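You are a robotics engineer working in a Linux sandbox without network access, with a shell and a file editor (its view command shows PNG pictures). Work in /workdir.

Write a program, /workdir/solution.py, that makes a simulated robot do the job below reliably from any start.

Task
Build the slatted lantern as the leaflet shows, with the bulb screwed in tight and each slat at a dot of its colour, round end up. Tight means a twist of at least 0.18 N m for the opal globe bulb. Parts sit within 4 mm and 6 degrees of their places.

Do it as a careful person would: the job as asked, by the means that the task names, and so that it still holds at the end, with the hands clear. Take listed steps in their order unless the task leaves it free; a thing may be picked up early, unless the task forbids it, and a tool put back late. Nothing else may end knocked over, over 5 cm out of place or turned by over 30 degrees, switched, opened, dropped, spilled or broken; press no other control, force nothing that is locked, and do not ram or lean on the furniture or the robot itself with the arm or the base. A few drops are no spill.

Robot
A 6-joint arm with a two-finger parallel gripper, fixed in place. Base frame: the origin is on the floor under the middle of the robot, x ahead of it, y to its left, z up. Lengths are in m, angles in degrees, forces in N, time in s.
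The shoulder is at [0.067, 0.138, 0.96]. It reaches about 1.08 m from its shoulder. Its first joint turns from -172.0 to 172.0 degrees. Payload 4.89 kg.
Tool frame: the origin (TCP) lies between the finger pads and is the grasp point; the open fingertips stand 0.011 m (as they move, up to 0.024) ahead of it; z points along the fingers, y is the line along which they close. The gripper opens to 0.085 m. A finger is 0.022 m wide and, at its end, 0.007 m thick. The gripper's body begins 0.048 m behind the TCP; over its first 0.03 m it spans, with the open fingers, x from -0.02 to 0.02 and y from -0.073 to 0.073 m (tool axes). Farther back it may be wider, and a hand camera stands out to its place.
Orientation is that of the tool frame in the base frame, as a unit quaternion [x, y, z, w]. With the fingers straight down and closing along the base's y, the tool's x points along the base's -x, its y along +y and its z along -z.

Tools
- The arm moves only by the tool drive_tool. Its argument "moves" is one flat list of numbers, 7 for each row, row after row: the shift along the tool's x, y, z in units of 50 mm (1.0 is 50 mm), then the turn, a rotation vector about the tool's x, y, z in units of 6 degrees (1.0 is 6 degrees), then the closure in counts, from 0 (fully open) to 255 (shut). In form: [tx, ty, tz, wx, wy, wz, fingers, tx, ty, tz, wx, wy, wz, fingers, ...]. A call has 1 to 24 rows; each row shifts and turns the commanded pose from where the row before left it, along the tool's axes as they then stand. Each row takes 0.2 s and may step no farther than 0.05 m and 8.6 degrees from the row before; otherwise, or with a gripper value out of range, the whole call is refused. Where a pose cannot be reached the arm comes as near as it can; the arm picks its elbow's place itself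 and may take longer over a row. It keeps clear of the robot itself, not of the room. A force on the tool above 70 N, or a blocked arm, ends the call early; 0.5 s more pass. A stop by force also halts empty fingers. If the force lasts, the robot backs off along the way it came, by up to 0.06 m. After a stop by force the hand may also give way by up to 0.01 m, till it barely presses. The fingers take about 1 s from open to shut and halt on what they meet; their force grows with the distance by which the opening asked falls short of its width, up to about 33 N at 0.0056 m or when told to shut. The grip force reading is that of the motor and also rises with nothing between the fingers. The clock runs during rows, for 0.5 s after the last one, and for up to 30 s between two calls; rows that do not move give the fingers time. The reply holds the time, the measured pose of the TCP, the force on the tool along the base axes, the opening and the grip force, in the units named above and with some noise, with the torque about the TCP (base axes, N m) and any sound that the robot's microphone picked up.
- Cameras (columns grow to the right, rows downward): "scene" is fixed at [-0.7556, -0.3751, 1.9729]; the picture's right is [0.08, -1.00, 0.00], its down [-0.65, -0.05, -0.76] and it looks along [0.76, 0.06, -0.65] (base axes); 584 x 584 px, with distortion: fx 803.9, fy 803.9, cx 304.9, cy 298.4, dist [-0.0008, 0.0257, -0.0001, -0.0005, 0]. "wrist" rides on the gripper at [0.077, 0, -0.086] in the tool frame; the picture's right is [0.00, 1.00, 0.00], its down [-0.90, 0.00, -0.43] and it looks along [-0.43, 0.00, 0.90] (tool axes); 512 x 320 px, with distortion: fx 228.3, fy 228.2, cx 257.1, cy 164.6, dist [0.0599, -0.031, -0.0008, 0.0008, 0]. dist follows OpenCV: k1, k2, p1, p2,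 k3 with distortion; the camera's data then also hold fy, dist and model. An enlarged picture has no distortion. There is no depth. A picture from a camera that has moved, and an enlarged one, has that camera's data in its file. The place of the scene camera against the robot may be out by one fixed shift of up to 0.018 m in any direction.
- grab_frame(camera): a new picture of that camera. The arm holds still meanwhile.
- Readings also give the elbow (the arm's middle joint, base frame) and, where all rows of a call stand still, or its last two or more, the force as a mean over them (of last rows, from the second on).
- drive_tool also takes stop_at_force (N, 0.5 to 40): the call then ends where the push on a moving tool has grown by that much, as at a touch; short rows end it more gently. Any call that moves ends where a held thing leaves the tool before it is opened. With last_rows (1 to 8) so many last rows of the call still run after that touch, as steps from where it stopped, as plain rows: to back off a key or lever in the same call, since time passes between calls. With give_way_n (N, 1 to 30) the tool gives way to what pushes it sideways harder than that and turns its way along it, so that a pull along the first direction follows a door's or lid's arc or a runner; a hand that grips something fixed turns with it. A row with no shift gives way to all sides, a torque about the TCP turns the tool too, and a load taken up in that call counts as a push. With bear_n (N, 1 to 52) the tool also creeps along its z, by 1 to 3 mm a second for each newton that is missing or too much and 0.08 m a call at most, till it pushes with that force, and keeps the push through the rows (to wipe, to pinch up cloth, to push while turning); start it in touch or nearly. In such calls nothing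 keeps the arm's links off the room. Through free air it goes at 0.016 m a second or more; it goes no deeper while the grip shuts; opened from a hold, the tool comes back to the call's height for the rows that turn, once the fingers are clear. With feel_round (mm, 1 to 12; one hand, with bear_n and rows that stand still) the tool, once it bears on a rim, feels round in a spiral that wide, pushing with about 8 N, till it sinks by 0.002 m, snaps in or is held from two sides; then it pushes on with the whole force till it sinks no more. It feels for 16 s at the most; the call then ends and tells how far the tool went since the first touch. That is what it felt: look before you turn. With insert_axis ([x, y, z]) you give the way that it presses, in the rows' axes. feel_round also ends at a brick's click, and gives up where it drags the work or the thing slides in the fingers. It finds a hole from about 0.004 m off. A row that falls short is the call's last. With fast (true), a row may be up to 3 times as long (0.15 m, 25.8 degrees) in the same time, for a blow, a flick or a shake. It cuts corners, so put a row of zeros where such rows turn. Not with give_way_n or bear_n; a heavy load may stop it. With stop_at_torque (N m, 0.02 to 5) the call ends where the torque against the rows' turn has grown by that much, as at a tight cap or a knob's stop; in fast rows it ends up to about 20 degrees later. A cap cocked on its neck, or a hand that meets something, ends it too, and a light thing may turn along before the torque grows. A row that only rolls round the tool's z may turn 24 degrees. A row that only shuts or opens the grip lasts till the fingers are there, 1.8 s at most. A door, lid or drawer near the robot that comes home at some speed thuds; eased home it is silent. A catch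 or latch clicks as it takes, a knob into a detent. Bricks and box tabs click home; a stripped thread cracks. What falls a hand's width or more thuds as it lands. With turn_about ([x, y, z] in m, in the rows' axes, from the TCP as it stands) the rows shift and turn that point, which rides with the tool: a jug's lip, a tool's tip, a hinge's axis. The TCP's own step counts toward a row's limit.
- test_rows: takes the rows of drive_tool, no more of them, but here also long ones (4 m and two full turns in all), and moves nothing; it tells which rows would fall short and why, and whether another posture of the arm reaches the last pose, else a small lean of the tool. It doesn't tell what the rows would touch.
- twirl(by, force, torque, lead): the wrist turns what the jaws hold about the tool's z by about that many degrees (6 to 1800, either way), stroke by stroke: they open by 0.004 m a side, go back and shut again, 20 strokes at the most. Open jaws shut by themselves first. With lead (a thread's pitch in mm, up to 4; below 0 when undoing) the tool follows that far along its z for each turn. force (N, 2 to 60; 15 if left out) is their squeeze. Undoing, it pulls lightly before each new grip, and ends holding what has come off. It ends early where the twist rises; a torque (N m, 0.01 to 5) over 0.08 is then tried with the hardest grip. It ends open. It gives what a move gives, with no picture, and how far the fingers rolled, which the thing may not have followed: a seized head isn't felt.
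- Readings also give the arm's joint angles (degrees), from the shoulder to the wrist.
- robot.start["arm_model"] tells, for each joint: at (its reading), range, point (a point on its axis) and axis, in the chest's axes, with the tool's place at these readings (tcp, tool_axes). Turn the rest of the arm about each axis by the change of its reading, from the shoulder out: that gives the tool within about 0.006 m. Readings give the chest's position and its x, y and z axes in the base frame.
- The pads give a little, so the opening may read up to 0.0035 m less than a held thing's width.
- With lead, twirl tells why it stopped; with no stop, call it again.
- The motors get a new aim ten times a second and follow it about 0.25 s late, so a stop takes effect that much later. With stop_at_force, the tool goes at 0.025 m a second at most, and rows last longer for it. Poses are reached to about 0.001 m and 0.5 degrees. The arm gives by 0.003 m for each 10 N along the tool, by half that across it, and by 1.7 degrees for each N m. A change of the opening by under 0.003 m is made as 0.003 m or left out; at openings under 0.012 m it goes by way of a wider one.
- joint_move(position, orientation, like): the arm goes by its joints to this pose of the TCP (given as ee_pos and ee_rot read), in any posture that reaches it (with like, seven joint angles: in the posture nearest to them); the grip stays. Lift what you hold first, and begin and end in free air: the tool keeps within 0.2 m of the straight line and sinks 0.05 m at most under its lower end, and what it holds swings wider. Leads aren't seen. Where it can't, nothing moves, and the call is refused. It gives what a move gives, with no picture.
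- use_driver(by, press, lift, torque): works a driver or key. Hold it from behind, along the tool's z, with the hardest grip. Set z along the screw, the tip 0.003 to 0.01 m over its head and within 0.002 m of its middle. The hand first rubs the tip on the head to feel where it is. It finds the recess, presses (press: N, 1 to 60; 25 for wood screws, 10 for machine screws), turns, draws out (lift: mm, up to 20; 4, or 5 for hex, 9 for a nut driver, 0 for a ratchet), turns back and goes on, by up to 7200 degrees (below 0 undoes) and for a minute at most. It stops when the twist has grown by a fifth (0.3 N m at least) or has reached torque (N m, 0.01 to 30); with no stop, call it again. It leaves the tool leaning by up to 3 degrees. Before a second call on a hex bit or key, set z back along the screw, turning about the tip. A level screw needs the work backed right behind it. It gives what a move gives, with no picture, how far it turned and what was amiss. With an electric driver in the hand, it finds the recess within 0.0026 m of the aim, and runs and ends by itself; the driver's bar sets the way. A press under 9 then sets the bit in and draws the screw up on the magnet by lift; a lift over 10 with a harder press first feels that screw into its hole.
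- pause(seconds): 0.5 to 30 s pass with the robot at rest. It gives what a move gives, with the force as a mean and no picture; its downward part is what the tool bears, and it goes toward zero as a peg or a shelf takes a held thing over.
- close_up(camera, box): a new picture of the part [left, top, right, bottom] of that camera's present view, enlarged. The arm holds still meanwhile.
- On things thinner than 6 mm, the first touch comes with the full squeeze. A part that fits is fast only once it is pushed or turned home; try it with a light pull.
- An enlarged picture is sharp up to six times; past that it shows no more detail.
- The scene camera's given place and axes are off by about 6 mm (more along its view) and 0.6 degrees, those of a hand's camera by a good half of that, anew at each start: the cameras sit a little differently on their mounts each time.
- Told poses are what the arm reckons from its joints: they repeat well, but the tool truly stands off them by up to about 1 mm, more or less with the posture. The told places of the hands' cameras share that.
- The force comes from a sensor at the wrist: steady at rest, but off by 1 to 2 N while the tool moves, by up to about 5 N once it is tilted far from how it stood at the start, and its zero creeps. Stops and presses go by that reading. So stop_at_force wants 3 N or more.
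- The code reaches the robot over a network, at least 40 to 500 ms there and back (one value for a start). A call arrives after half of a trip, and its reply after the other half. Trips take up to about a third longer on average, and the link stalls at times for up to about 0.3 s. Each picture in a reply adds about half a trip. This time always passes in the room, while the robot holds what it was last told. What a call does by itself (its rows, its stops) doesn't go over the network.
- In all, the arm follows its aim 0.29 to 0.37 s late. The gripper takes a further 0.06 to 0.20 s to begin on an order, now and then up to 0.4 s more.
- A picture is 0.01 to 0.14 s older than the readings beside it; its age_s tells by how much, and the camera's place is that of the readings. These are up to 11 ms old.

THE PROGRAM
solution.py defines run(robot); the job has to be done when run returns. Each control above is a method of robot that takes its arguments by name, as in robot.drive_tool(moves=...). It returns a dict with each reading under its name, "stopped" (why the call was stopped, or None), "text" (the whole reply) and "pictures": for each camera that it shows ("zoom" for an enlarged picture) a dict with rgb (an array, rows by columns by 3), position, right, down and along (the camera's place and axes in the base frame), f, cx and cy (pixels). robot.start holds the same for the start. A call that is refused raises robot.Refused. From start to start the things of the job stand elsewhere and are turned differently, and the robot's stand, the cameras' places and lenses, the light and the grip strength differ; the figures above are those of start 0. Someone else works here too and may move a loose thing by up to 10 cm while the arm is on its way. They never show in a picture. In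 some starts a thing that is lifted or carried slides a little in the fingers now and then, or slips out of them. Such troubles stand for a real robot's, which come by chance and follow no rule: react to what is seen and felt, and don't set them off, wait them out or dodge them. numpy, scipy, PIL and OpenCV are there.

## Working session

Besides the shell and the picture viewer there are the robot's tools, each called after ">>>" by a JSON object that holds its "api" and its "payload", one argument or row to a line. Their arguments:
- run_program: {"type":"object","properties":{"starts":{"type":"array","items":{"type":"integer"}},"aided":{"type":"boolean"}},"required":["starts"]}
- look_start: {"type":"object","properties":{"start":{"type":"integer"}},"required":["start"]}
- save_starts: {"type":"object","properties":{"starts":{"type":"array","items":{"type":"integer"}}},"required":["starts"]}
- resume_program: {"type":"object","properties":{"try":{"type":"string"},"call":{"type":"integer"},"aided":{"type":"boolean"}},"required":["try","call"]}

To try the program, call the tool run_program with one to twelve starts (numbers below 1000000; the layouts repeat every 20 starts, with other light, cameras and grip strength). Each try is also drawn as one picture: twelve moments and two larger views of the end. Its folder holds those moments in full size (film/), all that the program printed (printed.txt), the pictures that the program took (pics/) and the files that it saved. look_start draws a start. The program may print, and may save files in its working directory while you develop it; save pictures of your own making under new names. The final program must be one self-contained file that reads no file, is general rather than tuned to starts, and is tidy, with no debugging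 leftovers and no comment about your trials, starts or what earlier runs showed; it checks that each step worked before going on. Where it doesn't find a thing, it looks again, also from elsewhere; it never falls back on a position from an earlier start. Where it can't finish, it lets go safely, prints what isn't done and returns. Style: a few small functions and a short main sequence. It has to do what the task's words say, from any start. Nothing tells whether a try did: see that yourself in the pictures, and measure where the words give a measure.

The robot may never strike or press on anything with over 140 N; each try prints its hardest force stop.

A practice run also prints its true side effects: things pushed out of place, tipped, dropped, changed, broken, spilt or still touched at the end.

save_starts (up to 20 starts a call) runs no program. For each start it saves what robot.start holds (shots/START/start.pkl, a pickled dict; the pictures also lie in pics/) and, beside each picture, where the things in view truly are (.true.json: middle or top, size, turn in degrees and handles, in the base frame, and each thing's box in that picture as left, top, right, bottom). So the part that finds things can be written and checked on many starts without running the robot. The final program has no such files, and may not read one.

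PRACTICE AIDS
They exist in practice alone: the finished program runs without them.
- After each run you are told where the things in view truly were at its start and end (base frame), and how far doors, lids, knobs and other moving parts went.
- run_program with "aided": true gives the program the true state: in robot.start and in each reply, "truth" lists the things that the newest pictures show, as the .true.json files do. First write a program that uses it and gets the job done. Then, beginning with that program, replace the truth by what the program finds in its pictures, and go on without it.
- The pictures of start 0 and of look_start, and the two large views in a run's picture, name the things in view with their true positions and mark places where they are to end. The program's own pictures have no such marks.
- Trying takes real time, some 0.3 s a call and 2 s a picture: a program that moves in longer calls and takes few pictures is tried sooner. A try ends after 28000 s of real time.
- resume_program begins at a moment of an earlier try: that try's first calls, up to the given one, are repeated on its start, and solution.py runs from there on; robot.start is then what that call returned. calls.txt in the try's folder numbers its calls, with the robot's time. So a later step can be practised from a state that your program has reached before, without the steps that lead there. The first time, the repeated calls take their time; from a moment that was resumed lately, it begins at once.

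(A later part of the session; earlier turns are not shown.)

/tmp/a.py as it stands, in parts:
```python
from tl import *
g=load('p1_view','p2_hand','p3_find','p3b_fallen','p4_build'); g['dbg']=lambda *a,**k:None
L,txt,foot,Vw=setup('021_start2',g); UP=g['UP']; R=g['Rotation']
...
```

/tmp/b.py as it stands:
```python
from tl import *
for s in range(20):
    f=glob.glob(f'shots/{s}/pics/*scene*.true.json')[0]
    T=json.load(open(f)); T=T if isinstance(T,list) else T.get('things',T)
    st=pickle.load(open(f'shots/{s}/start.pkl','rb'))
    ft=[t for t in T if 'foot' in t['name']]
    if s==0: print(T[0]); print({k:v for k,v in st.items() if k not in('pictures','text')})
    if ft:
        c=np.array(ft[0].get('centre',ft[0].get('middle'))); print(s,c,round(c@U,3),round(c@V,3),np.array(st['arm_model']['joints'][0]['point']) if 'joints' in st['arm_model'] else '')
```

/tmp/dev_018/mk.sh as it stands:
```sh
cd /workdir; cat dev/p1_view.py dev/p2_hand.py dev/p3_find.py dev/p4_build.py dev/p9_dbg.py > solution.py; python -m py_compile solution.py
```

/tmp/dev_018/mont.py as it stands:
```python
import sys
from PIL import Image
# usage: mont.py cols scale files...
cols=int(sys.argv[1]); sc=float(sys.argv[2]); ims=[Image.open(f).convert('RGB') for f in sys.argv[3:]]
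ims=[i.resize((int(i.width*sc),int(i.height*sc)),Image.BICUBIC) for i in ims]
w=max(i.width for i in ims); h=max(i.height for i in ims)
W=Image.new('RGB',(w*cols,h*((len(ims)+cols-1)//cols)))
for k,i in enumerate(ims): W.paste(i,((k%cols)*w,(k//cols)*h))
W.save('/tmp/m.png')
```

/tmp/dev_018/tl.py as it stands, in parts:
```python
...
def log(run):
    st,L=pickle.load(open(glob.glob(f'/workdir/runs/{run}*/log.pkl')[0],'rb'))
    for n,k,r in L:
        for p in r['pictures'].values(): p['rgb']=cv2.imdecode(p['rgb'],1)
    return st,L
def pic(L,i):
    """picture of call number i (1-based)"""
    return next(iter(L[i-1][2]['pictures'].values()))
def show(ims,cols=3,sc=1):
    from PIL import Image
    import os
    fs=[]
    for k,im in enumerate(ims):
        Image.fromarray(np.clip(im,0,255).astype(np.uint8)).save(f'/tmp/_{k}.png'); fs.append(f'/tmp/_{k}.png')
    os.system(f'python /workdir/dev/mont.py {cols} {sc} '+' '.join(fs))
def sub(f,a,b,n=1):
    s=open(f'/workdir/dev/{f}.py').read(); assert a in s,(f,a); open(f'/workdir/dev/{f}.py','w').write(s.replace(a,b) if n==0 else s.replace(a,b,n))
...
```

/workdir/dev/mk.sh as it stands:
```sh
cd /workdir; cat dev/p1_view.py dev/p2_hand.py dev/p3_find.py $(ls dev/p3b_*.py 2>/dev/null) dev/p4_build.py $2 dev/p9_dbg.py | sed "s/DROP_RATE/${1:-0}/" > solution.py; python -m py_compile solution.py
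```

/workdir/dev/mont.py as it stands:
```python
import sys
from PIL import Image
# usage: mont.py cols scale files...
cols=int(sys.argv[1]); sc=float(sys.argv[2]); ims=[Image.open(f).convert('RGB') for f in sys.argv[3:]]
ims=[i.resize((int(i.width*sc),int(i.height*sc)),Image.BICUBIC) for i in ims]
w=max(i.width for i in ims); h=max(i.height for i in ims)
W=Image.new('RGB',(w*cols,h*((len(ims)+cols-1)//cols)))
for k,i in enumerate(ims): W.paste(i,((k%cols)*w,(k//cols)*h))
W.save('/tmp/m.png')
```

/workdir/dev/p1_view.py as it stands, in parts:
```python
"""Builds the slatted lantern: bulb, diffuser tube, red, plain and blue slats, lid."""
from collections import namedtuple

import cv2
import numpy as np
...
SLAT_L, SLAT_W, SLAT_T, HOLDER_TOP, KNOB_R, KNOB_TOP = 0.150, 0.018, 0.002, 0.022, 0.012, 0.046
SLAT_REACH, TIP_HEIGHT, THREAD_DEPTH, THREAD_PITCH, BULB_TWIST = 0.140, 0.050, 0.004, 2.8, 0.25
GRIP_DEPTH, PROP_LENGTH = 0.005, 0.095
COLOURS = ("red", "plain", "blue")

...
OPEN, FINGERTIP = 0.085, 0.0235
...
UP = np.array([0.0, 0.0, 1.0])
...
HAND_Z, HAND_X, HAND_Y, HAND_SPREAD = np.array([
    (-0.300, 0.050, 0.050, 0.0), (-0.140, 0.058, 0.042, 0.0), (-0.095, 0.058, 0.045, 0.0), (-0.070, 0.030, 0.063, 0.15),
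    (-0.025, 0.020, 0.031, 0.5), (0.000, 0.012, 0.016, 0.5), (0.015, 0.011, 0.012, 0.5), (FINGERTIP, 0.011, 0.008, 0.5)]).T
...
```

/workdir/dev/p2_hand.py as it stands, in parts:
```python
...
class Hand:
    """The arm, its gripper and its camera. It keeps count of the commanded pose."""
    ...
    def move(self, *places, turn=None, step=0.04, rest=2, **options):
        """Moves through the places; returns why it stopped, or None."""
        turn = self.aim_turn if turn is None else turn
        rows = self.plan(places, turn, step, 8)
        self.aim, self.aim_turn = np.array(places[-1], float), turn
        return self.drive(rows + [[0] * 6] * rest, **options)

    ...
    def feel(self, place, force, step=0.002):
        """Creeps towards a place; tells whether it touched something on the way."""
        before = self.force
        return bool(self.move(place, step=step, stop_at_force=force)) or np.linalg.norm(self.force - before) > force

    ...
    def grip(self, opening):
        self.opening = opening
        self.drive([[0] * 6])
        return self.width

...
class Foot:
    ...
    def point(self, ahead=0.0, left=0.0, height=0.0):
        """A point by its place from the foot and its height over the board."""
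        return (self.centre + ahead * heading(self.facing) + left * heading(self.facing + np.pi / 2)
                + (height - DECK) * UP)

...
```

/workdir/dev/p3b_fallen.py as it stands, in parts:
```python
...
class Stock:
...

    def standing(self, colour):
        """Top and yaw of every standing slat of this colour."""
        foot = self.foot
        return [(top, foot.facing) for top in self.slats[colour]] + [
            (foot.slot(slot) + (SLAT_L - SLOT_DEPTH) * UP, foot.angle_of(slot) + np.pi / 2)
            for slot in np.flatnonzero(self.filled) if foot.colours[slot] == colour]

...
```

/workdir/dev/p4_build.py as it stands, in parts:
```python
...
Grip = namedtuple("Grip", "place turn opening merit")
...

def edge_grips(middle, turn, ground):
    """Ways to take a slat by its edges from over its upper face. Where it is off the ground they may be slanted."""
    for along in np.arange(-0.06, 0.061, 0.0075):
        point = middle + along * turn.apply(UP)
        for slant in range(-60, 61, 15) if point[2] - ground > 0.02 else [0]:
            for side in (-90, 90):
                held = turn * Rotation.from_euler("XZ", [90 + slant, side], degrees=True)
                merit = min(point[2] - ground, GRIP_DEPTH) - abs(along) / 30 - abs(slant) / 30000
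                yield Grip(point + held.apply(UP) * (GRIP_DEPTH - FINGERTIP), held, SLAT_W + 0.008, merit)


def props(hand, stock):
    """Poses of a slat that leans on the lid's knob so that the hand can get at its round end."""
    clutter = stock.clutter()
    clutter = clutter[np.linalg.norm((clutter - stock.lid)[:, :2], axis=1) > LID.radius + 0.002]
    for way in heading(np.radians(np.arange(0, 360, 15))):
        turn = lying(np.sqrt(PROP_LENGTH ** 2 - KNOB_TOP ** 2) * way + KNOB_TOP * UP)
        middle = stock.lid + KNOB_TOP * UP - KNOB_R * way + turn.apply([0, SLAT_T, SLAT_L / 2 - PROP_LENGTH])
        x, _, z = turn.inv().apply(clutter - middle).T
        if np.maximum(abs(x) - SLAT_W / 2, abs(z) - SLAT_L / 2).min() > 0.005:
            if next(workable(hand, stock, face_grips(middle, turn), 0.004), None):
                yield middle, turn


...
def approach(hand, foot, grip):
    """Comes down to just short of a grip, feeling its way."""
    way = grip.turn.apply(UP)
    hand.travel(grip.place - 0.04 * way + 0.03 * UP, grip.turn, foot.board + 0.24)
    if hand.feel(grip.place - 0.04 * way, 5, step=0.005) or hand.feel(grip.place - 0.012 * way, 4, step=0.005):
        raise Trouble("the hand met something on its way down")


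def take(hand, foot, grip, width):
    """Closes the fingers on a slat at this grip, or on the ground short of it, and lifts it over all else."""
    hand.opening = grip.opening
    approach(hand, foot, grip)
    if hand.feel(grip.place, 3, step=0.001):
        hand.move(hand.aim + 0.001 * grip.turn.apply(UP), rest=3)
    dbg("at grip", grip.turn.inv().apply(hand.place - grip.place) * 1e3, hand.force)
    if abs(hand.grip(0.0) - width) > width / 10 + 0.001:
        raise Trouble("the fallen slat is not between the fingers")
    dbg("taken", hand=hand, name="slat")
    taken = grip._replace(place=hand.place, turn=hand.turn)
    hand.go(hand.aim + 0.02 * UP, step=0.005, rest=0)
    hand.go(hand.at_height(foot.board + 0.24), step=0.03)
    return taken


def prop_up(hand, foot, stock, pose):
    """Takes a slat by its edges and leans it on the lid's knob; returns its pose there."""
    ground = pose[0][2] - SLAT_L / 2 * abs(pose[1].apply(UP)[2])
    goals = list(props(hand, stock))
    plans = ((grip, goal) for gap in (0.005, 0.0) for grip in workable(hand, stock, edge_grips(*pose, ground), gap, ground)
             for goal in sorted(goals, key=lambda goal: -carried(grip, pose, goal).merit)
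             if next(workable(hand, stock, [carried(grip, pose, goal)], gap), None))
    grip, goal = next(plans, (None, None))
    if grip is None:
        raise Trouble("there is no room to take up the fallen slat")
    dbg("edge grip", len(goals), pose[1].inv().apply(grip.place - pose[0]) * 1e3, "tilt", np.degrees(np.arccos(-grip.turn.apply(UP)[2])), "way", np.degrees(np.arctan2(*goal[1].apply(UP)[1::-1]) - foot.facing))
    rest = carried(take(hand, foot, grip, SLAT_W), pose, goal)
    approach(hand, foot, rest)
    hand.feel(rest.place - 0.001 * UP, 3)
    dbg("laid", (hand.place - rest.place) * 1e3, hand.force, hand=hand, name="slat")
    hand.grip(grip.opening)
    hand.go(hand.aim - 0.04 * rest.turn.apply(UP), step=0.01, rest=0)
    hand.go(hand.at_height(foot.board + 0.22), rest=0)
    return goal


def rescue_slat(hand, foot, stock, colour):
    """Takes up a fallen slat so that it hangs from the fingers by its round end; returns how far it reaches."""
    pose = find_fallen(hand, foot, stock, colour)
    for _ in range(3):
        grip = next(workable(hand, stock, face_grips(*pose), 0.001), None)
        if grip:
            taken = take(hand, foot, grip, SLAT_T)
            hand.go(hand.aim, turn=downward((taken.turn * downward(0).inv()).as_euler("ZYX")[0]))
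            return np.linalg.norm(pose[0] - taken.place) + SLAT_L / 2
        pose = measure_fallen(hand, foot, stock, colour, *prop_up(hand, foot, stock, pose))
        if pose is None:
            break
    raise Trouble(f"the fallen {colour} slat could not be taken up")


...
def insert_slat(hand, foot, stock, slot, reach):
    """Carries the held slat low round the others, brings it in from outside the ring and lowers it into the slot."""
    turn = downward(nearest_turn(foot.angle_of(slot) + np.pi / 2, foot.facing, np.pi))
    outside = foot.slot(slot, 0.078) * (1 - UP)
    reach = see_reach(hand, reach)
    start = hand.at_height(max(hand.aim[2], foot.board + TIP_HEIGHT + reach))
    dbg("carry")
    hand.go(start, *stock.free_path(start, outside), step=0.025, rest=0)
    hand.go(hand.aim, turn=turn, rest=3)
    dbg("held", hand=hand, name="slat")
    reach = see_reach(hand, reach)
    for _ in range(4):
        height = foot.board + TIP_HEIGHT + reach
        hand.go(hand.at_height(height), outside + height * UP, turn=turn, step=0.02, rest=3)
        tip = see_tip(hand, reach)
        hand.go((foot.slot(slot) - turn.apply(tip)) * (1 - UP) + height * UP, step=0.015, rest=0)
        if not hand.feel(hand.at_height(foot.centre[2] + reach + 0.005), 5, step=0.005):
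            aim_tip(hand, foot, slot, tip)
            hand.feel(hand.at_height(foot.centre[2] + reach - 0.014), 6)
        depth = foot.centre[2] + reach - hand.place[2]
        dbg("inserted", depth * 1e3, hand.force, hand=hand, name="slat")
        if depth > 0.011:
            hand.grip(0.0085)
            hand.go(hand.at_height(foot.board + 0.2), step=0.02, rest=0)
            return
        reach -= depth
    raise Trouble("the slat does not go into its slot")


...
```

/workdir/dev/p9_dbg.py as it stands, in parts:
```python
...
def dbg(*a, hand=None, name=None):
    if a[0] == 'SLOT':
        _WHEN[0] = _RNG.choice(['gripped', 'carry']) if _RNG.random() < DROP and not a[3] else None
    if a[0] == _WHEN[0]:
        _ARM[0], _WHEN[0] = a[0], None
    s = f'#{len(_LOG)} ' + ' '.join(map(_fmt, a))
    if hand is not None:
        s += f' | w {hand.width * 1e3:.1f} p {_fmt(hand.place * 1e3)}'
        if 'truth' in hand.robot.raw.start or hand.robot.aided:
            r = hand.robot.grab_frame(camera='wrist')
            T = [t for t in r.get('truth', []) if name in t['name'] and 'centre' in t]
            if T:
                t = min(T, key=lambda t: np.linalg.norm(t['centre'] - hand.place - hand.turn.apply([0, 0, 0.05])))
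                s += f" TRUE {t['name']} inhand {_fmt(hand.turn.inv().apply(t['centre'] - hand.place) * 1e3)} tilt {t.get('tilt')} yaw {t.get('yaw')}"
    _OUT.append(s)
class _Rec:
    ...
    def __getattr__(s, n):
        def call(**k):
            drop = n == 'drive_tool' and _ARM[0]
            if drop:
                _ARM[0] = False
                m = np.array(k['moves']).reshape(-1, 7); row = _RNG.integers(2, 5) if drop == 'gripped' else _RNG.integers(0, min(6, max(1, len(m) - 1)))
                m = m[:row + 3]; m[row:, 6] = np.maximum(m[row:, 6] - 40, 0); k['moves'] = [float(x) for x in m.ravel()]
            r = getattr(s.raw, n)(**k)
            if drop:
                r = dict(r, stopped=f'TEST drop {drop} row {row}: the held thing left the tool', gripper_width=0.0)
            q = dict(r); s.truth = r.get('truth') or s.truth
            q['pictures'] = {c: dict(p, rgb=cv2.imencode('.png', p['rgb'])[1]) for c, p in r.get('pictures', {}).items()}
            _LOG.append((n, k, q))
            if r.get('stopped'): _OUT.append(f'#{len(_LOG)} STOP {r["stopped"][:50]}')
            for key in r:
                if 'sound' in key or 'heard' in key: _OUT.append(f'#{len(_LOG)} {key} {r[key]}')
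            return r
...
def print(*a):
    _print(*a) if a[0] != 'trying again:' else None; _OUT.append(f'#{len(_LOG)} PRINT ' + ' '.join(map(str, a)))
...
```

```bash
cd /workdir; grep -E '^#(338|387|446|881) fallen' runs/022_start3/dbg.txt | cut -c1-200; grep -E '^#(367|375) ' runs/022_start3/dbg.txt | cut -c1-220; /tmp/py - <<'E'
from tl import *
st,L=log('022_start3'); s6,L6=log('022_start6')
for i in list(range(493,500))+list(range(562,567)):
    n,k,r=L6[i-1]; print(i,n,r.get('ee_pos'),r.get('gripper_width'),r.get('grip_force'),r.get('contact_force'),(r['stopped'] or '')[:30])
show([pic(L,i)['rgb'] for i in (381,383,385,387)]+[pic(L6,i)['rgb'] for i in (459,461,463,498)],4,0.62)
E
```

```text
#338 fallen plain 0.83 [531.02 -321.18 783.01] tilt 90.36 way 45.90 true [([0.532, -0.321, 0.782], 90)]
#387 fallen plain 0.58 [439.56 -544.71 780.15] tilt 59.01 way 29.24 true [([0.44, -0.544, 0.78], 59)]
#446 fallen plain 0.59 [436.55 -545.76 779.68] tilt 59.96 way 30.53 true [([0.437, -0.545, 0.779], 60)]
#881 fallen plain 0.73 [510.20 -510.42 797.00] tilt 61.31 way -164.72 true [([0.511, -0.51, 0.796], 61)]
#367 taken | w 18.1 p [489.30 -364.40 802.70] TRUE plain slat inhand [-61.00 -0.13 20.36] tilt 90 yaw -45.0
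#375 laid [-1.16 -0.13 0.47] [-0.40 0.00 0.00] | w 18.1 p [403.00 -563.80 784.70] TRUE plain slat inhand [-60.67 -0.23 20.51] tilt 61 yaw -60.0
493 drive_tool [0.5854, -0.1832, 0.8199] 0.0255 0.1 [-0.3, -0.9, 0.6] 
494 drive_tool [0.5854, -0.1837, 0.7918] 0.0255 0.1 [0.6, -0.6, -0.6] 
495 drive_tool [0.5845, -0.1838, 0.7831] 0.0255 0.6 [-0.1, -0.2, -0.1] stopped in row 13: the force o
496 drive_tool [0.5845, -0.1839, 0.7831] 0.0258 0.2 [-0.4, -0.4, 1.9] 
497 drive_tool [0.5853, -0.1838, 0.7845] 0.0 28.1 [0.2, 0.1, 6.4] 
498 grab_frame None None None None 
499 drive_tool [0.5853, -0.1839, 0.785] 0.0119 0.1 [0.1, -0.2, 1.4] 
562 drive_tool [0.5868, -0.1826, 0.7912] 0.0265 0.0 [0.2, -1.0, 0.0] 
563 drive_tool [0.5871, -0.1824, 0.7829] 0.0265 0.0 [0.0, -0.7, 0.3] stopped in row 11: the force o
564 drive_tool [0.5871, -0.1825, 0.7828] 0.0265 0.2 [-0.4, -0.4, 2.8] 
565 drive_tool [0.587, -0.1827, 0.7845] 0.0 27.4 [0.1, -0.5, 6.5] 
566 grab_frame None None None None 
```

View /tmp/m.png

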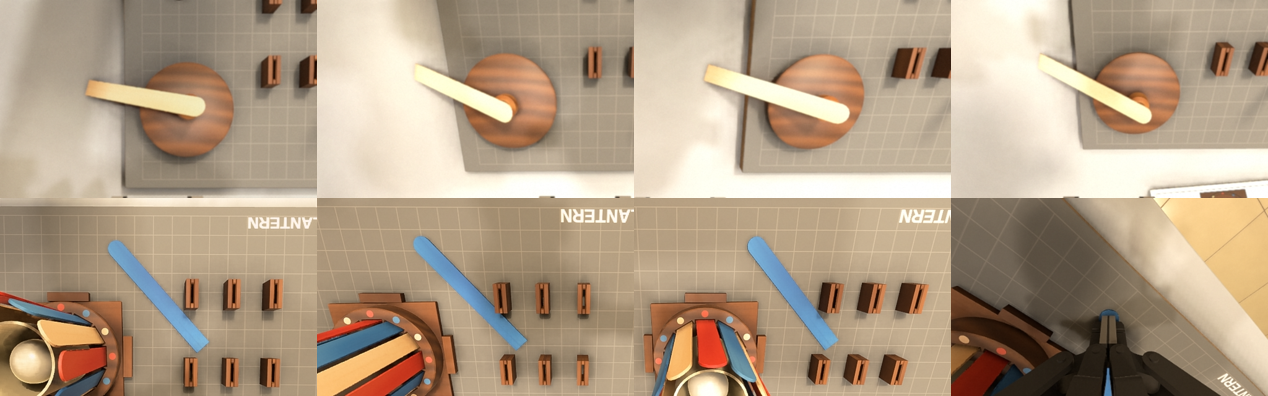

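```bash
cd /workdir; cat > dev/x_pinch.py <<'E'


def run(robot):
    hand = Hand(robot); hand.opening = 0.026
    top = hand.aim.copy()
    for press, ask in ((1, 0.0165), (1, 0.015), (4, 0.0165), (4, 0.015), (4, 0.0), (0, 0.0165), (2, 0.016)):
        hand.feel(top - 0.014 * UP, 3, step=0.001)
        z = hand.place[2]
        hand.move(hand.aim - 0.001 * press * UP, rest=3)
        f = hand.force[2]
        w = hand.grip(ask)
        s = f"press {press} ask {ask} z0 {z:.4f} f {f} -> w {w} z {hand.place[2]:.4f} f {hand.force[2]} grip {hand.reading['grip_force']}"
        st = hand.move(hand.aim + 0.02 * UP, step=0.005)
        st2 = hand.move(hand.aim + 0.02 * UP, hand.aim + [0.0, 0.0, 0.03], hand.aim, step=0.04)
        r = robot.grab_frame(camera="wrist")
        t = [t for t in r["truth"] if t["name"] == "blue slat" and t["tilt"] > 2]
        print(s, "| lifted", hand.width, st, st2, [(x["centre"], x["tilt"]) for x in t])
        hand.feel(top - 0.014 * UP, 3, step=0.002)
        hand.grip(0.026)
        hand.move(top)
E
sh dev/mk.sh 0 dev/x_pinch.py; sed -n 490,496p runs/022_start6/calls.txt | cut -c1-100
```

```text
490 686.6 s drive_tool
491 688.8 s drive_tool
492 690.3 s drive_tool
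493 692.9 s drive_tool
494 695.2 s drive_tool
495 698.4 s drive_tool
496 699.9 s drive_tool
```

>>> {"api": "resume_program", "payload": {
  "try": "022_start6",
  "call": 494,
  "aided": true
}}

```text
start 6: the program ran to its end; ended at 800 s after 63 calls; force stops 0; side effects: none; picture: runs/023_start6/film.png
truly, at the start (base frame, m): diffuser tube middle [0.342, -0.455, 0.809], turned -135.0 degrees; red slat middle [0.758, -0.189, 0.834], turned -45.0 degrees; plain slat middle [0.458, -0.375, 0.834], turned -45.0 degrees; blue slat middle [0.728, -0.218, 0.834], turned -45.0 degrees; red slat middle [0.487, -0.346, 0.834], turned -45.0 degrees; plain slat middle [0.428, -0.405, 0.834], turned -45.0 degrees; blue slat middle [0.787, -0.159, 0.834], turned -45.0 degrees; red slat middle [0.671, -0.162, 0.834], turned -45.0 degrees; plain slat middle [0.485, -0.462, 0.834], turned -45.0 degrees; blue slat middle [0.544, -0.402, 0.834], turned -45.0 degrees; red slat middle [0.514, -0.432, 0.834], turned -45.0 degrees; plain slat middle [0.701, -0.132, 0.834], turned -45.0 degrees; blue slat middle [0.731, -0.102, 0.834], turned -45.0 degrees; lantern lid middle [0.45, -0.553, 0.782], turned -135.0 degrees; opal globe bulb middle [0.819, -0.063, 0.791], turned -135.0 degrees
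truly, at the end (base frame, m): diffuser tube middle [0.625, -0.299, 0.835], turned -135.0 degrees; red slat middle [0.655, -0.329, 0.84], turned -134.0 degrees; plain slat middle [0.584, -0.29, 0.84], turned -104.0 degrees; blue slat middle [0.665, -0.288, 0.84], turned -74.0 degrees; red slat middle [0.595, -0.271, 0.84], turned -134.0 degrees; plain slat middle [0.666, -0.31, 0.84], turned -103.0 degrees; blue slat middle [0.585, -0.312, 0.84], turned -74.0 degrees; red slat middle [0.654, -0.269, 0.84], turned -43.0 degrees; plain slat middle [0.615, -0.341, 0.84], turned -14.0 degrees; blue slat middle [0.614, -0.261, 0.84], turned 16.0 degrees; red slat middle [0.596, -0.33, 0.84], turned -44.0 degrees; plain slat middle [0.635, -0.261, 0.84], turned -14.0 degrees; blue slat middle [0.645, -0.187, 0.76], turned -94.0 degrees; lantern lid middle [0.45, -0.553, 0.782], turned -135.0 degrees; grey craft board middle [0.618, -0.293, 0.76], turned -135.0 degrees; lantern foot middle [0.625, -0.3, 0.791], turned -134.0 degrees
press 1 ask 0.0165 z0 0.7829 f 2.1 -> w 0.0167 z 0.7841 f 5.1 grip 0.1 | lifted 0.0167 None None [([0.646, -0.187, 0.76], 90)]
press 1 ask 0.015 z0 0.7827 f 2.3 -> w 0.015 z 0.7849 f 5.7 grip 1.3 | lifted 0.0143 None None [([0.646, -0.186, 0.76], 90)]
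press 4 ask 0.0165 z0 0.7829 f 9.9 -> w 0.0173 z 0.7834 f 11.3 grip 2.0 | lifted 0.0163 stopped in row 5: the held thing left the tool; the commanded pose is now the measured one None [([0.646, -0.187, 0.76], 90)]
press 4 ask 0.015 z0 0.7829 f 9.6 -> w 0.015 z 0.7844 f 12.3 grip 2.7 | lifted 0.0143 stopped in row 5: the held thing left the tool; the commanded pose is now the measured one None [([0.646, -0.186, 0.76], 90)]
press 4 ask 0.0 z0 0.7829 f 9.9 -> w 0.0 z 0.7845 f 11.1 grip 27.6 | lifted 0.0 stopped in row 5: the held thing left the tool; the commanded pose is now the measured one None [([0.645, -0.187, 0.76], 90)]
press 0 ask 0.0165 z0 0.7830 f 0.3 -> w 0.0173 z 0.7844 f 3.2 grip 0.5 | lifted 0.0167 None None [([0.645, -0.187, 0.76], 90)]
press 2 ask 0.016 z0 0.7829 f 5.3 -> w 0.0163 z 0.7843 f 7.8 grip 1.3 | lifted 0.016 None None [([0.645, -0.187, 0.76], 90)]
```

```bash
cd /workdir; cat > dev/x_pinch.py <<'E'


def run(robot):
    hand = Hand(robot); hand.opening = 0.026
    top = hand.aim.copy()
    def truth():
        r = robot.grab_frame(camera="wrist")
        return [(x["centre"], x["yaw"], x["tilt"]) for x in r["truth"] if x["name"] == "blue slat" and x["tilt"] > 2]
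    out = []
    for w in (0.026, 0.022, 0.019, 0.023, 0.0175, 0.022, 0.0165, 0.021, 0.015, 0.011, 0.0):
        hand.grip(w)
        hand.feel(top - 0.014 * UP, 3, step=0.001)
        hand.move(hand.aim - 0.001 * UP, rest=3)
        out.append(f"{hand.width * 1e3:.1f}:{hand.place[2] * 1e3:.1f}/{hand.force[2]}")
        hand.move(top)
    print(*out); print(truth())
    along = hand.turn.apply([1, 0, 0]) * (1 - UP); side = np.cross(UP, along)
    for press, way in ((1, along), (3, -along), (2, side), (2, -side)):
        hand.feel(hand.aim - 0.014 * UP, 3, step=0.001)
        hand.move(hand.aim - 0.001 * press * UP, rest=3)
        f = hand.force; p = hand.place
        st = hand.move(hand.aim + 0.025 * way, step=0.005)
        print(press, f, hand.force, st, np.round((hand.place - p) * 1e3), end=" ") if 0 else None
        s = f"drag {press} {f} {hand.force} {st} {np.round((hand.place - p) * 1e3)}"
        hand.move(hand.aim + 0.008 * UP)
        print(s, truth())
    v = robot.close_up(camera="wrist", box=[215, 190, 300, 243])
E
sh dev/mk.sh 0 dev/x_pinch.py
```

```text
(no output)
```

>>> {"api": "resume_program", "payload": {
  "try": "022_start6",
  "call": 494,
  "aided": true
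}}

```text
start 6: the program ran to its end; ended at 804 s after 66 calls; force stops 0; side effects: none; picture: runs/024_start6/film.png
truly, at the start (base frame, m): diffuser tube middle [0.342, -0.455, 0.809], turned -135.0 degrees; red slat middle [0.758, -0.189, 0.834], turned -45.0 degrees; plain slat middle [0.458, -0.375, 0.834], turned -45.0 degrees; blue slat middle [0.728, -0.218, 0.834], turned -45.0 degrees; red slat middle [0.487, -0.346, 0.834], turned -45.0 degrees; plain slat middle [0.428, -0.405, 0.834], turned -45.0 degrees; blue slat middle [0.787, -0.159, 0.834], turned -45.0 degrees; red slat middle [0.671, -0.162, 0.834], turned -45.0 degrees; plain slat middle [0.485, -0.462, 0.834], turned -45.0 degrees; blue slat middle [0.544, -0.402, 0.834], turned -45.0 degrees; red slat middle [0.514, -0.432, 0.834], turned -45.0 degrees; plain slat middle [0.701, -0.132, 0.834], turned -45.0 degrees; blue slat middle [0.731, -0.102, 0.834], turned -45.0 degrees; lantern lid middle [0.45, -0.553, 0.782], turned -135.0 degrees; opal globe bulb middle [0.819, -0.063, 0.791], turned -135.0 degrees
truly, at the end (base frame, m): diffuser tube middle [0.625, -0.299, 0.835], turned -135.0 degrees; red slat middle [0.655, -0.329, 0.84], turned -134.0 degrees; plain slat middle [0.584, -0.29, 0.84], turned -104.0 degrees; blue slat middle [0.665, -0.288, 0.84], turned -74.0 degrees; red slat middle [0.595, -0.271, 0.84], turned -134.0 degrees; plain slat middle [0.666, -0.31, 0.84], turned -103.0 degrees; blue slat middle [0.585, -0.312, 0.84], turned -74.0 degrees; red slat middle [0.654, -0.269, 0.84], turned -43.0 degrees; plain slat middle [0.615, -0.341, 0.84], turned -14.0 degrees; blue slat middle [0.614, -0.261, 0.84], turned 16.0 degrees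; red slat middle [0.596, -0.33, 0.84], turned -44.0 degrees; plain slat middle [0.635, -0.261, 0.84], turned -14.0 degrees; blue slat middle [0.65, -0.186, 0.76], turned -89.0 degrees; lantern lid middle [0.45, -0.553, 0.782], turned -135.0 degrees; grey craft board middle [0.618, -0.293, 0.76], turned -135.0 degrees; lantern foot middle [0.625, -0.3, 0.791], turned -134.0 degrees
25.8:783.1/2.9 22.1:783.1/2.5 18.7:783.1/1.8 22.8:783.0/2.3 18.0:783.8/2.0 22.1:783.2/2.9 16.7:783.9/1.6 20.7:783.1/2.3 15.0:784.8/2.2 10.9:785.1/2.2 0.0:784.7/2.3
[([0.644, -0.187, 0.76], -92.0, 90)]
drag 1 [ 0.1 -0.1  1.8] [ 2.  -0.8  2.6] None [-25.   1.   0.] [([0.626, -0.186, 0.76], -93.0, 90)]
drag 3 [-0.6  0.3  7.4] [-2.9 -1.   6.1] None [25. -2.  0.] [([0.649, -0.188, 0.76], -93.0, 90)]
drag 2 [-0.3  0.2  5. ] [-0.8  1.7  5.8] None [ -2. -24.  -0.] [([0.648, -0.201, 0.76], -85.0, 90)]
drag 2 [-1.4 -0.6  4.4] [-0.2 -2.8  4.1] None [ 1. 24.  0.] [([0.65, -0.186, 0.76], -89.0, 90)]
```

```bash
cd /workdir; cat > dev/x_pinch.py <<'E'


def run(robot):
    hand = Hand(robot); hand.opening = 0.026
    top = hand.aim.copy(); base = hand.aim_turn; tip = top + base.apply([0, 0, 0.024])
    def truth():
        r = robot.grab_frame(camera="wrist")
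        return [(x["centre"], x["tilt"]) for x in r["truth"] if x["name"] == "blue slat" and x["tilt"] > 2]
    print([(t["name"], t.get("size"), t.get("top"), t.get("centre")) for t in robot.start["truth"] if "board" in t["name"] or "leaflet" in t["name"]])
    for slant, press, ask in ((0, 10, 0.0165), (0, 10, 0.0), (-15, 1, 0.016), (-30, 1, 0.016), (-45, 1, 0.016), (-45, 4, 0.016), (-45, 4, 0.0), (20, 2, 0.016)):
        turn = base * Rotation.from_euler("y", -slant, degrees=True)
        corner = turn.apply([[0.011, 0, 0.024], [-0.011, 0, 0.024]]); corner = corner[corner[:, 2].argmin()]
        start = tip - corner - base.apply([0.01, 0, 0]) * 0
        hand.move(start, turn=turn)
        hand.feel(start - 0.014 * UP, 3, step=0.001)
        z = hand.place[2]
        hand.move(hand.aim - 0.001 * press * UP, rest=3)
        f = hand.force[2]
        w = hand.grip(ask)
        s = f"slant {slant} press {press} ask {ask} z0 {z + corner[2]:.4f} f {f} -> w {w} dz {hand.place[2] - z:.4f} f {hand.force[2]} grip {hand.reading['grip_force']}"
        st = hand.move(hand.aim + 0.02 * UP, step=0.005)
        print(s, "| lifted", hand.width, (st or "")[:30], truth())
        hand.feel(start - 0.014 * UP, 3, step=0.002)
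        hand.grip(0.026)
        hand.move(start)
E
sh dev/mk.sh 0 dev/x_pinch.py
```

```text
(no output)
```

>>> {"api": "resume_program", "payload": {
  "try": "022_start6",
  "call": 494,
  "aided": true
}}

```text
start 6: the program ran to its end; ended at 819 s after 72 calls; force stops 0; side effects: none; picture: runs/025_start6/film.png
truly, at the start (base frame, m): diffuser tube middle [0.342, -0.455, 0.809], turned -135.0 degrees; red slat middle [0.758, -0.189, 0.834], turned -45.0 degrees; plain slat middle [0.458, -0.375, 0.834], turned -45.0 degrees; blue slat middle [0.728, -0.218, 0.834], turned -45.0 degrees; red slat middle [0.487, -0.346, 0.834], turned -45.0 degrees; plain slat middle [0.428, -0.405, 0.834], turned -45.0 degrees; blue slat middle [0.787, -0.159, 0.834], turned -45.0 degrees; red slat middle [0.671, -0.162, 0.834], turned -45.0 degrees; plain slat middle [0.485, -0.462, 0.834], turned -45.0 degrees; blue slat middle [0.544, -0.402, 0.834], turned -45.0 degrees; red slat middle [0.514, -0.432, 0.834], turned -45.0 degrees; plain slat middle [0.701, -0.132, 0.834], turned -45.0 degrees; blue slat middle [0.731, -0.102, 0.834], turned -45.0 degrees; lantern lid middle [0.45, -0.553, 0.782], turned -135.0 degrees; opal globe bulb middle [0.819, -0.063, 0.791], turned -135.0 degrees
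truly, at the end (base frame, m): diffuser tube middle [0.625, -0.299, 0.835], turned -135.0 degrees; red slat middle [0.655, -0.329, 0.84], turned -134.0 degrees; plain slat middle [0.584, -0.29, 0.84], turned -104.0 degrees; blue slat middle [0.665, -0.288, 0.84], turned -74.0 degrees; red slat middle [0.595, -0.271, 0.84], turned -134.0 degrees; plain slat middle [0.666, -0.31, 0.84], turned -103.0 degrees; blue slat middle [0.585, -0.312, 0.84], turned -74.0 degrees; red slat middle [0.654, -0.269, 0.84], turned -43.0 degrees; plain slat middle [0.615, -0.341, 0.84], turned -14.0 degrees; blue slat middle [0.614, -0.261, 0.84], turned 16.0 degrees; red slat middle [0.596, -0.33, 0.84], turned -44.0 degrees; plain slat middle [0.635, -0.261, 0.84], turned -14.0 degrees; blue slat middle [0.641, -0.187, 0.76], turned -93.0 degrees; lantern lid middle [0.45, -0.553, 0.782], turned -135.0 degrees; grey craft board middle [0.618, -0.293, 0.76], turned -135.0 degrees; lantern foot middle [0.625, -0.3, 0.791], turned -134.0 degrees
[('grey craft board', [0.74, 0.3, 0.041], None, [0.618, -0.293, 0.76])]
slant 0 press 10 ask 0.0165 z0 0.7588 f 24.7 -> w 0.018 dz 0.0003 f 25.0 grip 6.6 | lifted 0.0163 stopped in row 6: the held thi [([0.645, -0.187, 0.76], 90)]
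slant 0 press 10 ask 0.0 z0 0.7588 f 24.3 -> w 0.0 dz 0.0011 f 25.8 grip 7.5 | lifted 0.0 stopped in row 7: the held thi [([0.644, -0.186, 0.76], 90)]
slant -15 press 1 ask 0.016 z0 0.7588 f 3.6 -> w 0.018 dz 0.0003 f 4.2 grip 4.7 | lifted 0.018  [([0.644, -0.186, 0.779], 90)]
slant -30 press 1 ask 0.016 z0 0.7587 f 3.9 -> w 0.018 dz 0.0003 f 5.2 grip 4.9 | lifted 0.018  [([0.644, -0.186, 0.778], 90)]
slant -45 press 1 ask 0.016 z0 0.7591 f 4.7 -> w 0.018 dz 0.0000 f 4.8 grip 7.2 | lifted 0.018  [([0.643, -0.187, 0.779], 90)]
slant -45 press 4 ask 0.016 z0 0.7588 f 13.1 -> w 0.018 dz 0.0003 f 14.7 grip 5.3 | lifted 0.018  [([0.642, -0.187, 0.775], 90)]
slant -45 press 4 ask 0.0 z0 0.7590 f 12.5 -> w 0.018 dz 0.0001 f 13.6 grip 37.4 | lifted 0.018  [([0.641, -0.186, 0.776], 90)]
slant 20 press 2 ask 0.016 z0 0.7588 f 4.2 -> w 0.018 dz 0.0002 f 5.9 grip 6.8 | lifted 0.018  [([0.641, -0.187, 0.778], 90)]
```

```bash
cd /workdir; /tmp/py - <<'E'
from tl import *
s=open('dev/p4_build.py').read()
a=s.index('def edge_grips'); b=s.index('def props')
s=s[:a]+'''def edge_grips(middle, turn):
    """Ways to take a slat by its edges with the corners of the fingertips, which get under the edge of a flat one."""
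    for along, slant, side in product(np.linspace(-0.06, 0.06, 13), (-60, -45, -30, -20, 20, 30, 45, 60), (-90, 90)):
        held = turn * Rotation.from_euler("XZ", [90 + slant, side], degrees=True)
        corner = min(held.apply([[x, 0, FINGERTIP] for x in (-HAND_X[-1], HAND_X[-1])]), key=lambda c: c @ turn.apply([0, 1, 0]))
        yield Grip(middle + turn.apply([0, -GRIP_DEPTH, along]) - corner, held, SLAT_W + 0.008, -abs(along) / 30 - abs(slant - 30) / 30000)


'''+s[b:]
s=s.replace("edge_grips(*pose, ground)","edge_grips(*pose)")
s=s.replace('''        if np.maximum(abs(x) - SLAT_W / 2, abs(z) - SLAT_L / 2).min() > 0.005:
''','''        free = np.maximum(abs(x) - SLAT_W / 2, abs(z) - SLAT_L / 2).min() > 0.005
        if free and stock.on_board(middle - SLAT_L / 2 * turn.apply(UP)):
''')
s=s.replace("hand.move(hand.aim + 0.001 * grip.turn.apply(UP), rest=3)","hand.move(hand.aim - 0.001 * UP, rest=3)")
s=s.replace("def take(hand, foot, grip, width):","def take(hand, foot, grip, width, squeeze):").replace("abs(hand.grip(0.0) - width) > width / 10 + 0.001","abs(hand.grip(squeeze) - width) > 0.0015")
s=s.replace("take(hand, foot, grip, SLAT_W)","take(hand, foot, grip, SLAT_W, SLAT_W - 0.003)").replace("take(hand, foot, grip, SLAT_T)","take(hand, foot, grip, SLAT_T, 0.0)")
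s=s.replace("hand.feel(grip.place - 0.012 * way, 4, step=0.005)","hand.feel(grip.place - 0.014 * way, 4, step=0.005)")
open('dev/p4_build.py','w').write(s)
sub('p1_view','from collections import namedtuple\n','from collections import namedtuple\nfrom itertools import product\n')
sub('p1_view','GRIP_DEPTH, PROP_LENGTH = 0.005, 0.095','GRIP_DEPTH, PROP_LENGTH = 0.005, 0.095\nBOARD_AHEAD, BOARD_HALF = -0.010, np.array([0.150, 0.370])')
sub('p3b_fallen','    def standing(self, colour):','''    def on_board(self, point):
        offset = Rotation.from_euler("z", -self.foot.facing).apply(point - self.foot.point(BOARD_AHEAD))
        return (abs(offset[:2]) < BOARD_HALF - 0.01).all()

    def standing(self, colour):''')
E
sed -i 's/g\[.edge_grips.\](\*pose, *ground)/g["edge_grips"](*pose)/' /tmp/a.py; head -21 /tmp/a.py | grep -v '^cl=' > /tmp/b.py; sed -i '/^for u,v,a in \[(110/,$d' /tmp/b.py; /tmp/py /tmp/b.py
for x in "3 130 146" "5 130 146" "6 178 195"; do set -- $x; awk '{n=substr($1,2)+0; if(n>='$2'&&n<='$3+9')print}' runs/022_start$1/dbg.txt | grep -E ' (tip|aim|inserted) ' | sed 's/TRUE.*inhand//' | cut -c1-150; echo; done
```

```text
21213
(array([ 0.28, -0.54,  0.38]), array([ 0.25, -0.45,  0.38]), array([ 0.13, -0.48,  0.38]))
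[225, -120, -105, -90] 0.5088291168212891
(-110, 0, 20) (0.005, array([  0.  ,  20.84, -12.3 ]), -120) 0.8
(-100, 50, 80) (0.005, array([  0.  ,  20.84, -42.3 ]), 225) 1.5
(0, 170, 90) (0.0, array([ 0.  , 19.4 , 68.84]), 225) 3.6
(40, -80, 150) (0.0, array([  0.  ,  20.84, -57.7 ]), -105) 1.9
(100, -130, 30) (0.0, array([ 0.  , 20.85, -7.78]), -120) 2.5
(-40, 290, 90) (0.005, array([ 0.  , 20.85, 62.22]), 225) 0.6
(110, 0, 90) None 2.4
(-40, -60, 100) (0.0, array([  0.  ,  20.85, -47.78]), -120) 2.6
#133 tip 140.00 0.20 -1.07 1.16
#137 tip 140.00 -1.40 0.39 1.17
#139 tip 140.00 -1.20 0.12 1.17
#142 aim [0.17 0.02] 3.54 0.01 0.93 -1.07
#144 aim [0.14 0.02] 3.53 0.01 0.34 -0.12
#145 inserted 4.12 [-0.50 0.20 -0.30] | w 2.1 p [630.00 -235.50 922.30]  [1.09 -0.03 64.30] tilt 0 yaw -134.0
#148 tip 135.88 0.20 0.30 1.18
#151 aim [0.43 0.44] 3.56 0.02 -1.21 -1.00
#153 aim [0.37 0.26] 3.58 0.02 0.24 0.90
#155 aim [0.31 0.11] 3.54 0.01 0.45 0.19

#131 tip 140.00 -1.00 -0.42 1.20
#135 tip 140.00 -0.80 1.08 1.16
#137 tip 140.00 -0.80 1.05 1.16
#140 aim [0.22 -0.16] 3.53 0.02 -0.69 -0.22
#142 aim [0.27 -0.16] 3.52 0.02 -0.80 -0.32
#144 aim [-0.14 0.04] 3.52 0.02 0.37 0.64
#145 inserted 3.35 [-0.50 0.10 1.00] | w 1.9 p [596.10 -413.10 922.30]  [0.86 -0.50 63.30] tilt 0 yaw -134.0
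#148 tip 136.65 -0.20 1.26 1.16
#151 aim [-0.05 0.00] 3.52 0.02 -1.07 0.40
#153 aim [0.11 -0.09] 3.52 0.02 0.10 0.40
#154 inserted 14.30 [-0.30 0.20 1.30] | w 1.9 p [594.70 -413.50 908.00]  [1.42 -0.49 64.00] tilt 0 yaw -134.0

#181 tip 140.00 -1.00 -0.03 1.06
#183 tip 140.00 -1.00 -0.03 1.06
#186 aim [-0.15 -0.38] 3.51 0.02 0.13 -1.09
#188 aim [-0.13 -0.55] 3.51 0.02 1.00 0.05
#190 aim [0.13 -0.42] 3.51 0.02 -0.88 0.24
#192 aim [0.13 -0.40] 3.51 0.02 -0.90 0.26
#194 inserted 4.20 [-0.20 -0.20 -1.10] | w 2.0 p [656.60 -327.30 921.90]  [-0.80 0.09 63.90] tilt 1 yaw -133.0
#197 tip 135.80 -0.20 0.26 1.06
#200 aim [-0.15 -0.57] 3.52 0.02 0.37 -0.57
#201 inserted 14.40 [0.40 -0.70 -1.00] | w 2.0 p [656.40 -327.20 907.50]  [-0.74 0.31 64.50] tilt 1 yaw -133.0
```

```bash
cd /workdir; /tmp/py - <<'E'
from tl import *
sub('p9_dbg',"_RNG.choice(['gripped', 'carry'])","_RNG.choice(['gripped'] + ['carry'] * 5)")
sub('p9_dbg',"_RNG.integers(0, min(6, max(1, len(m) - 1)))","_RNG.integers(0, max(1, len(m) - 1))")
sub('p4_build',"reach - 0.014), 6)","reach - 0.014), 9)")
E
sh dev/mk.sh 0.25
```

```text
(no output)
```

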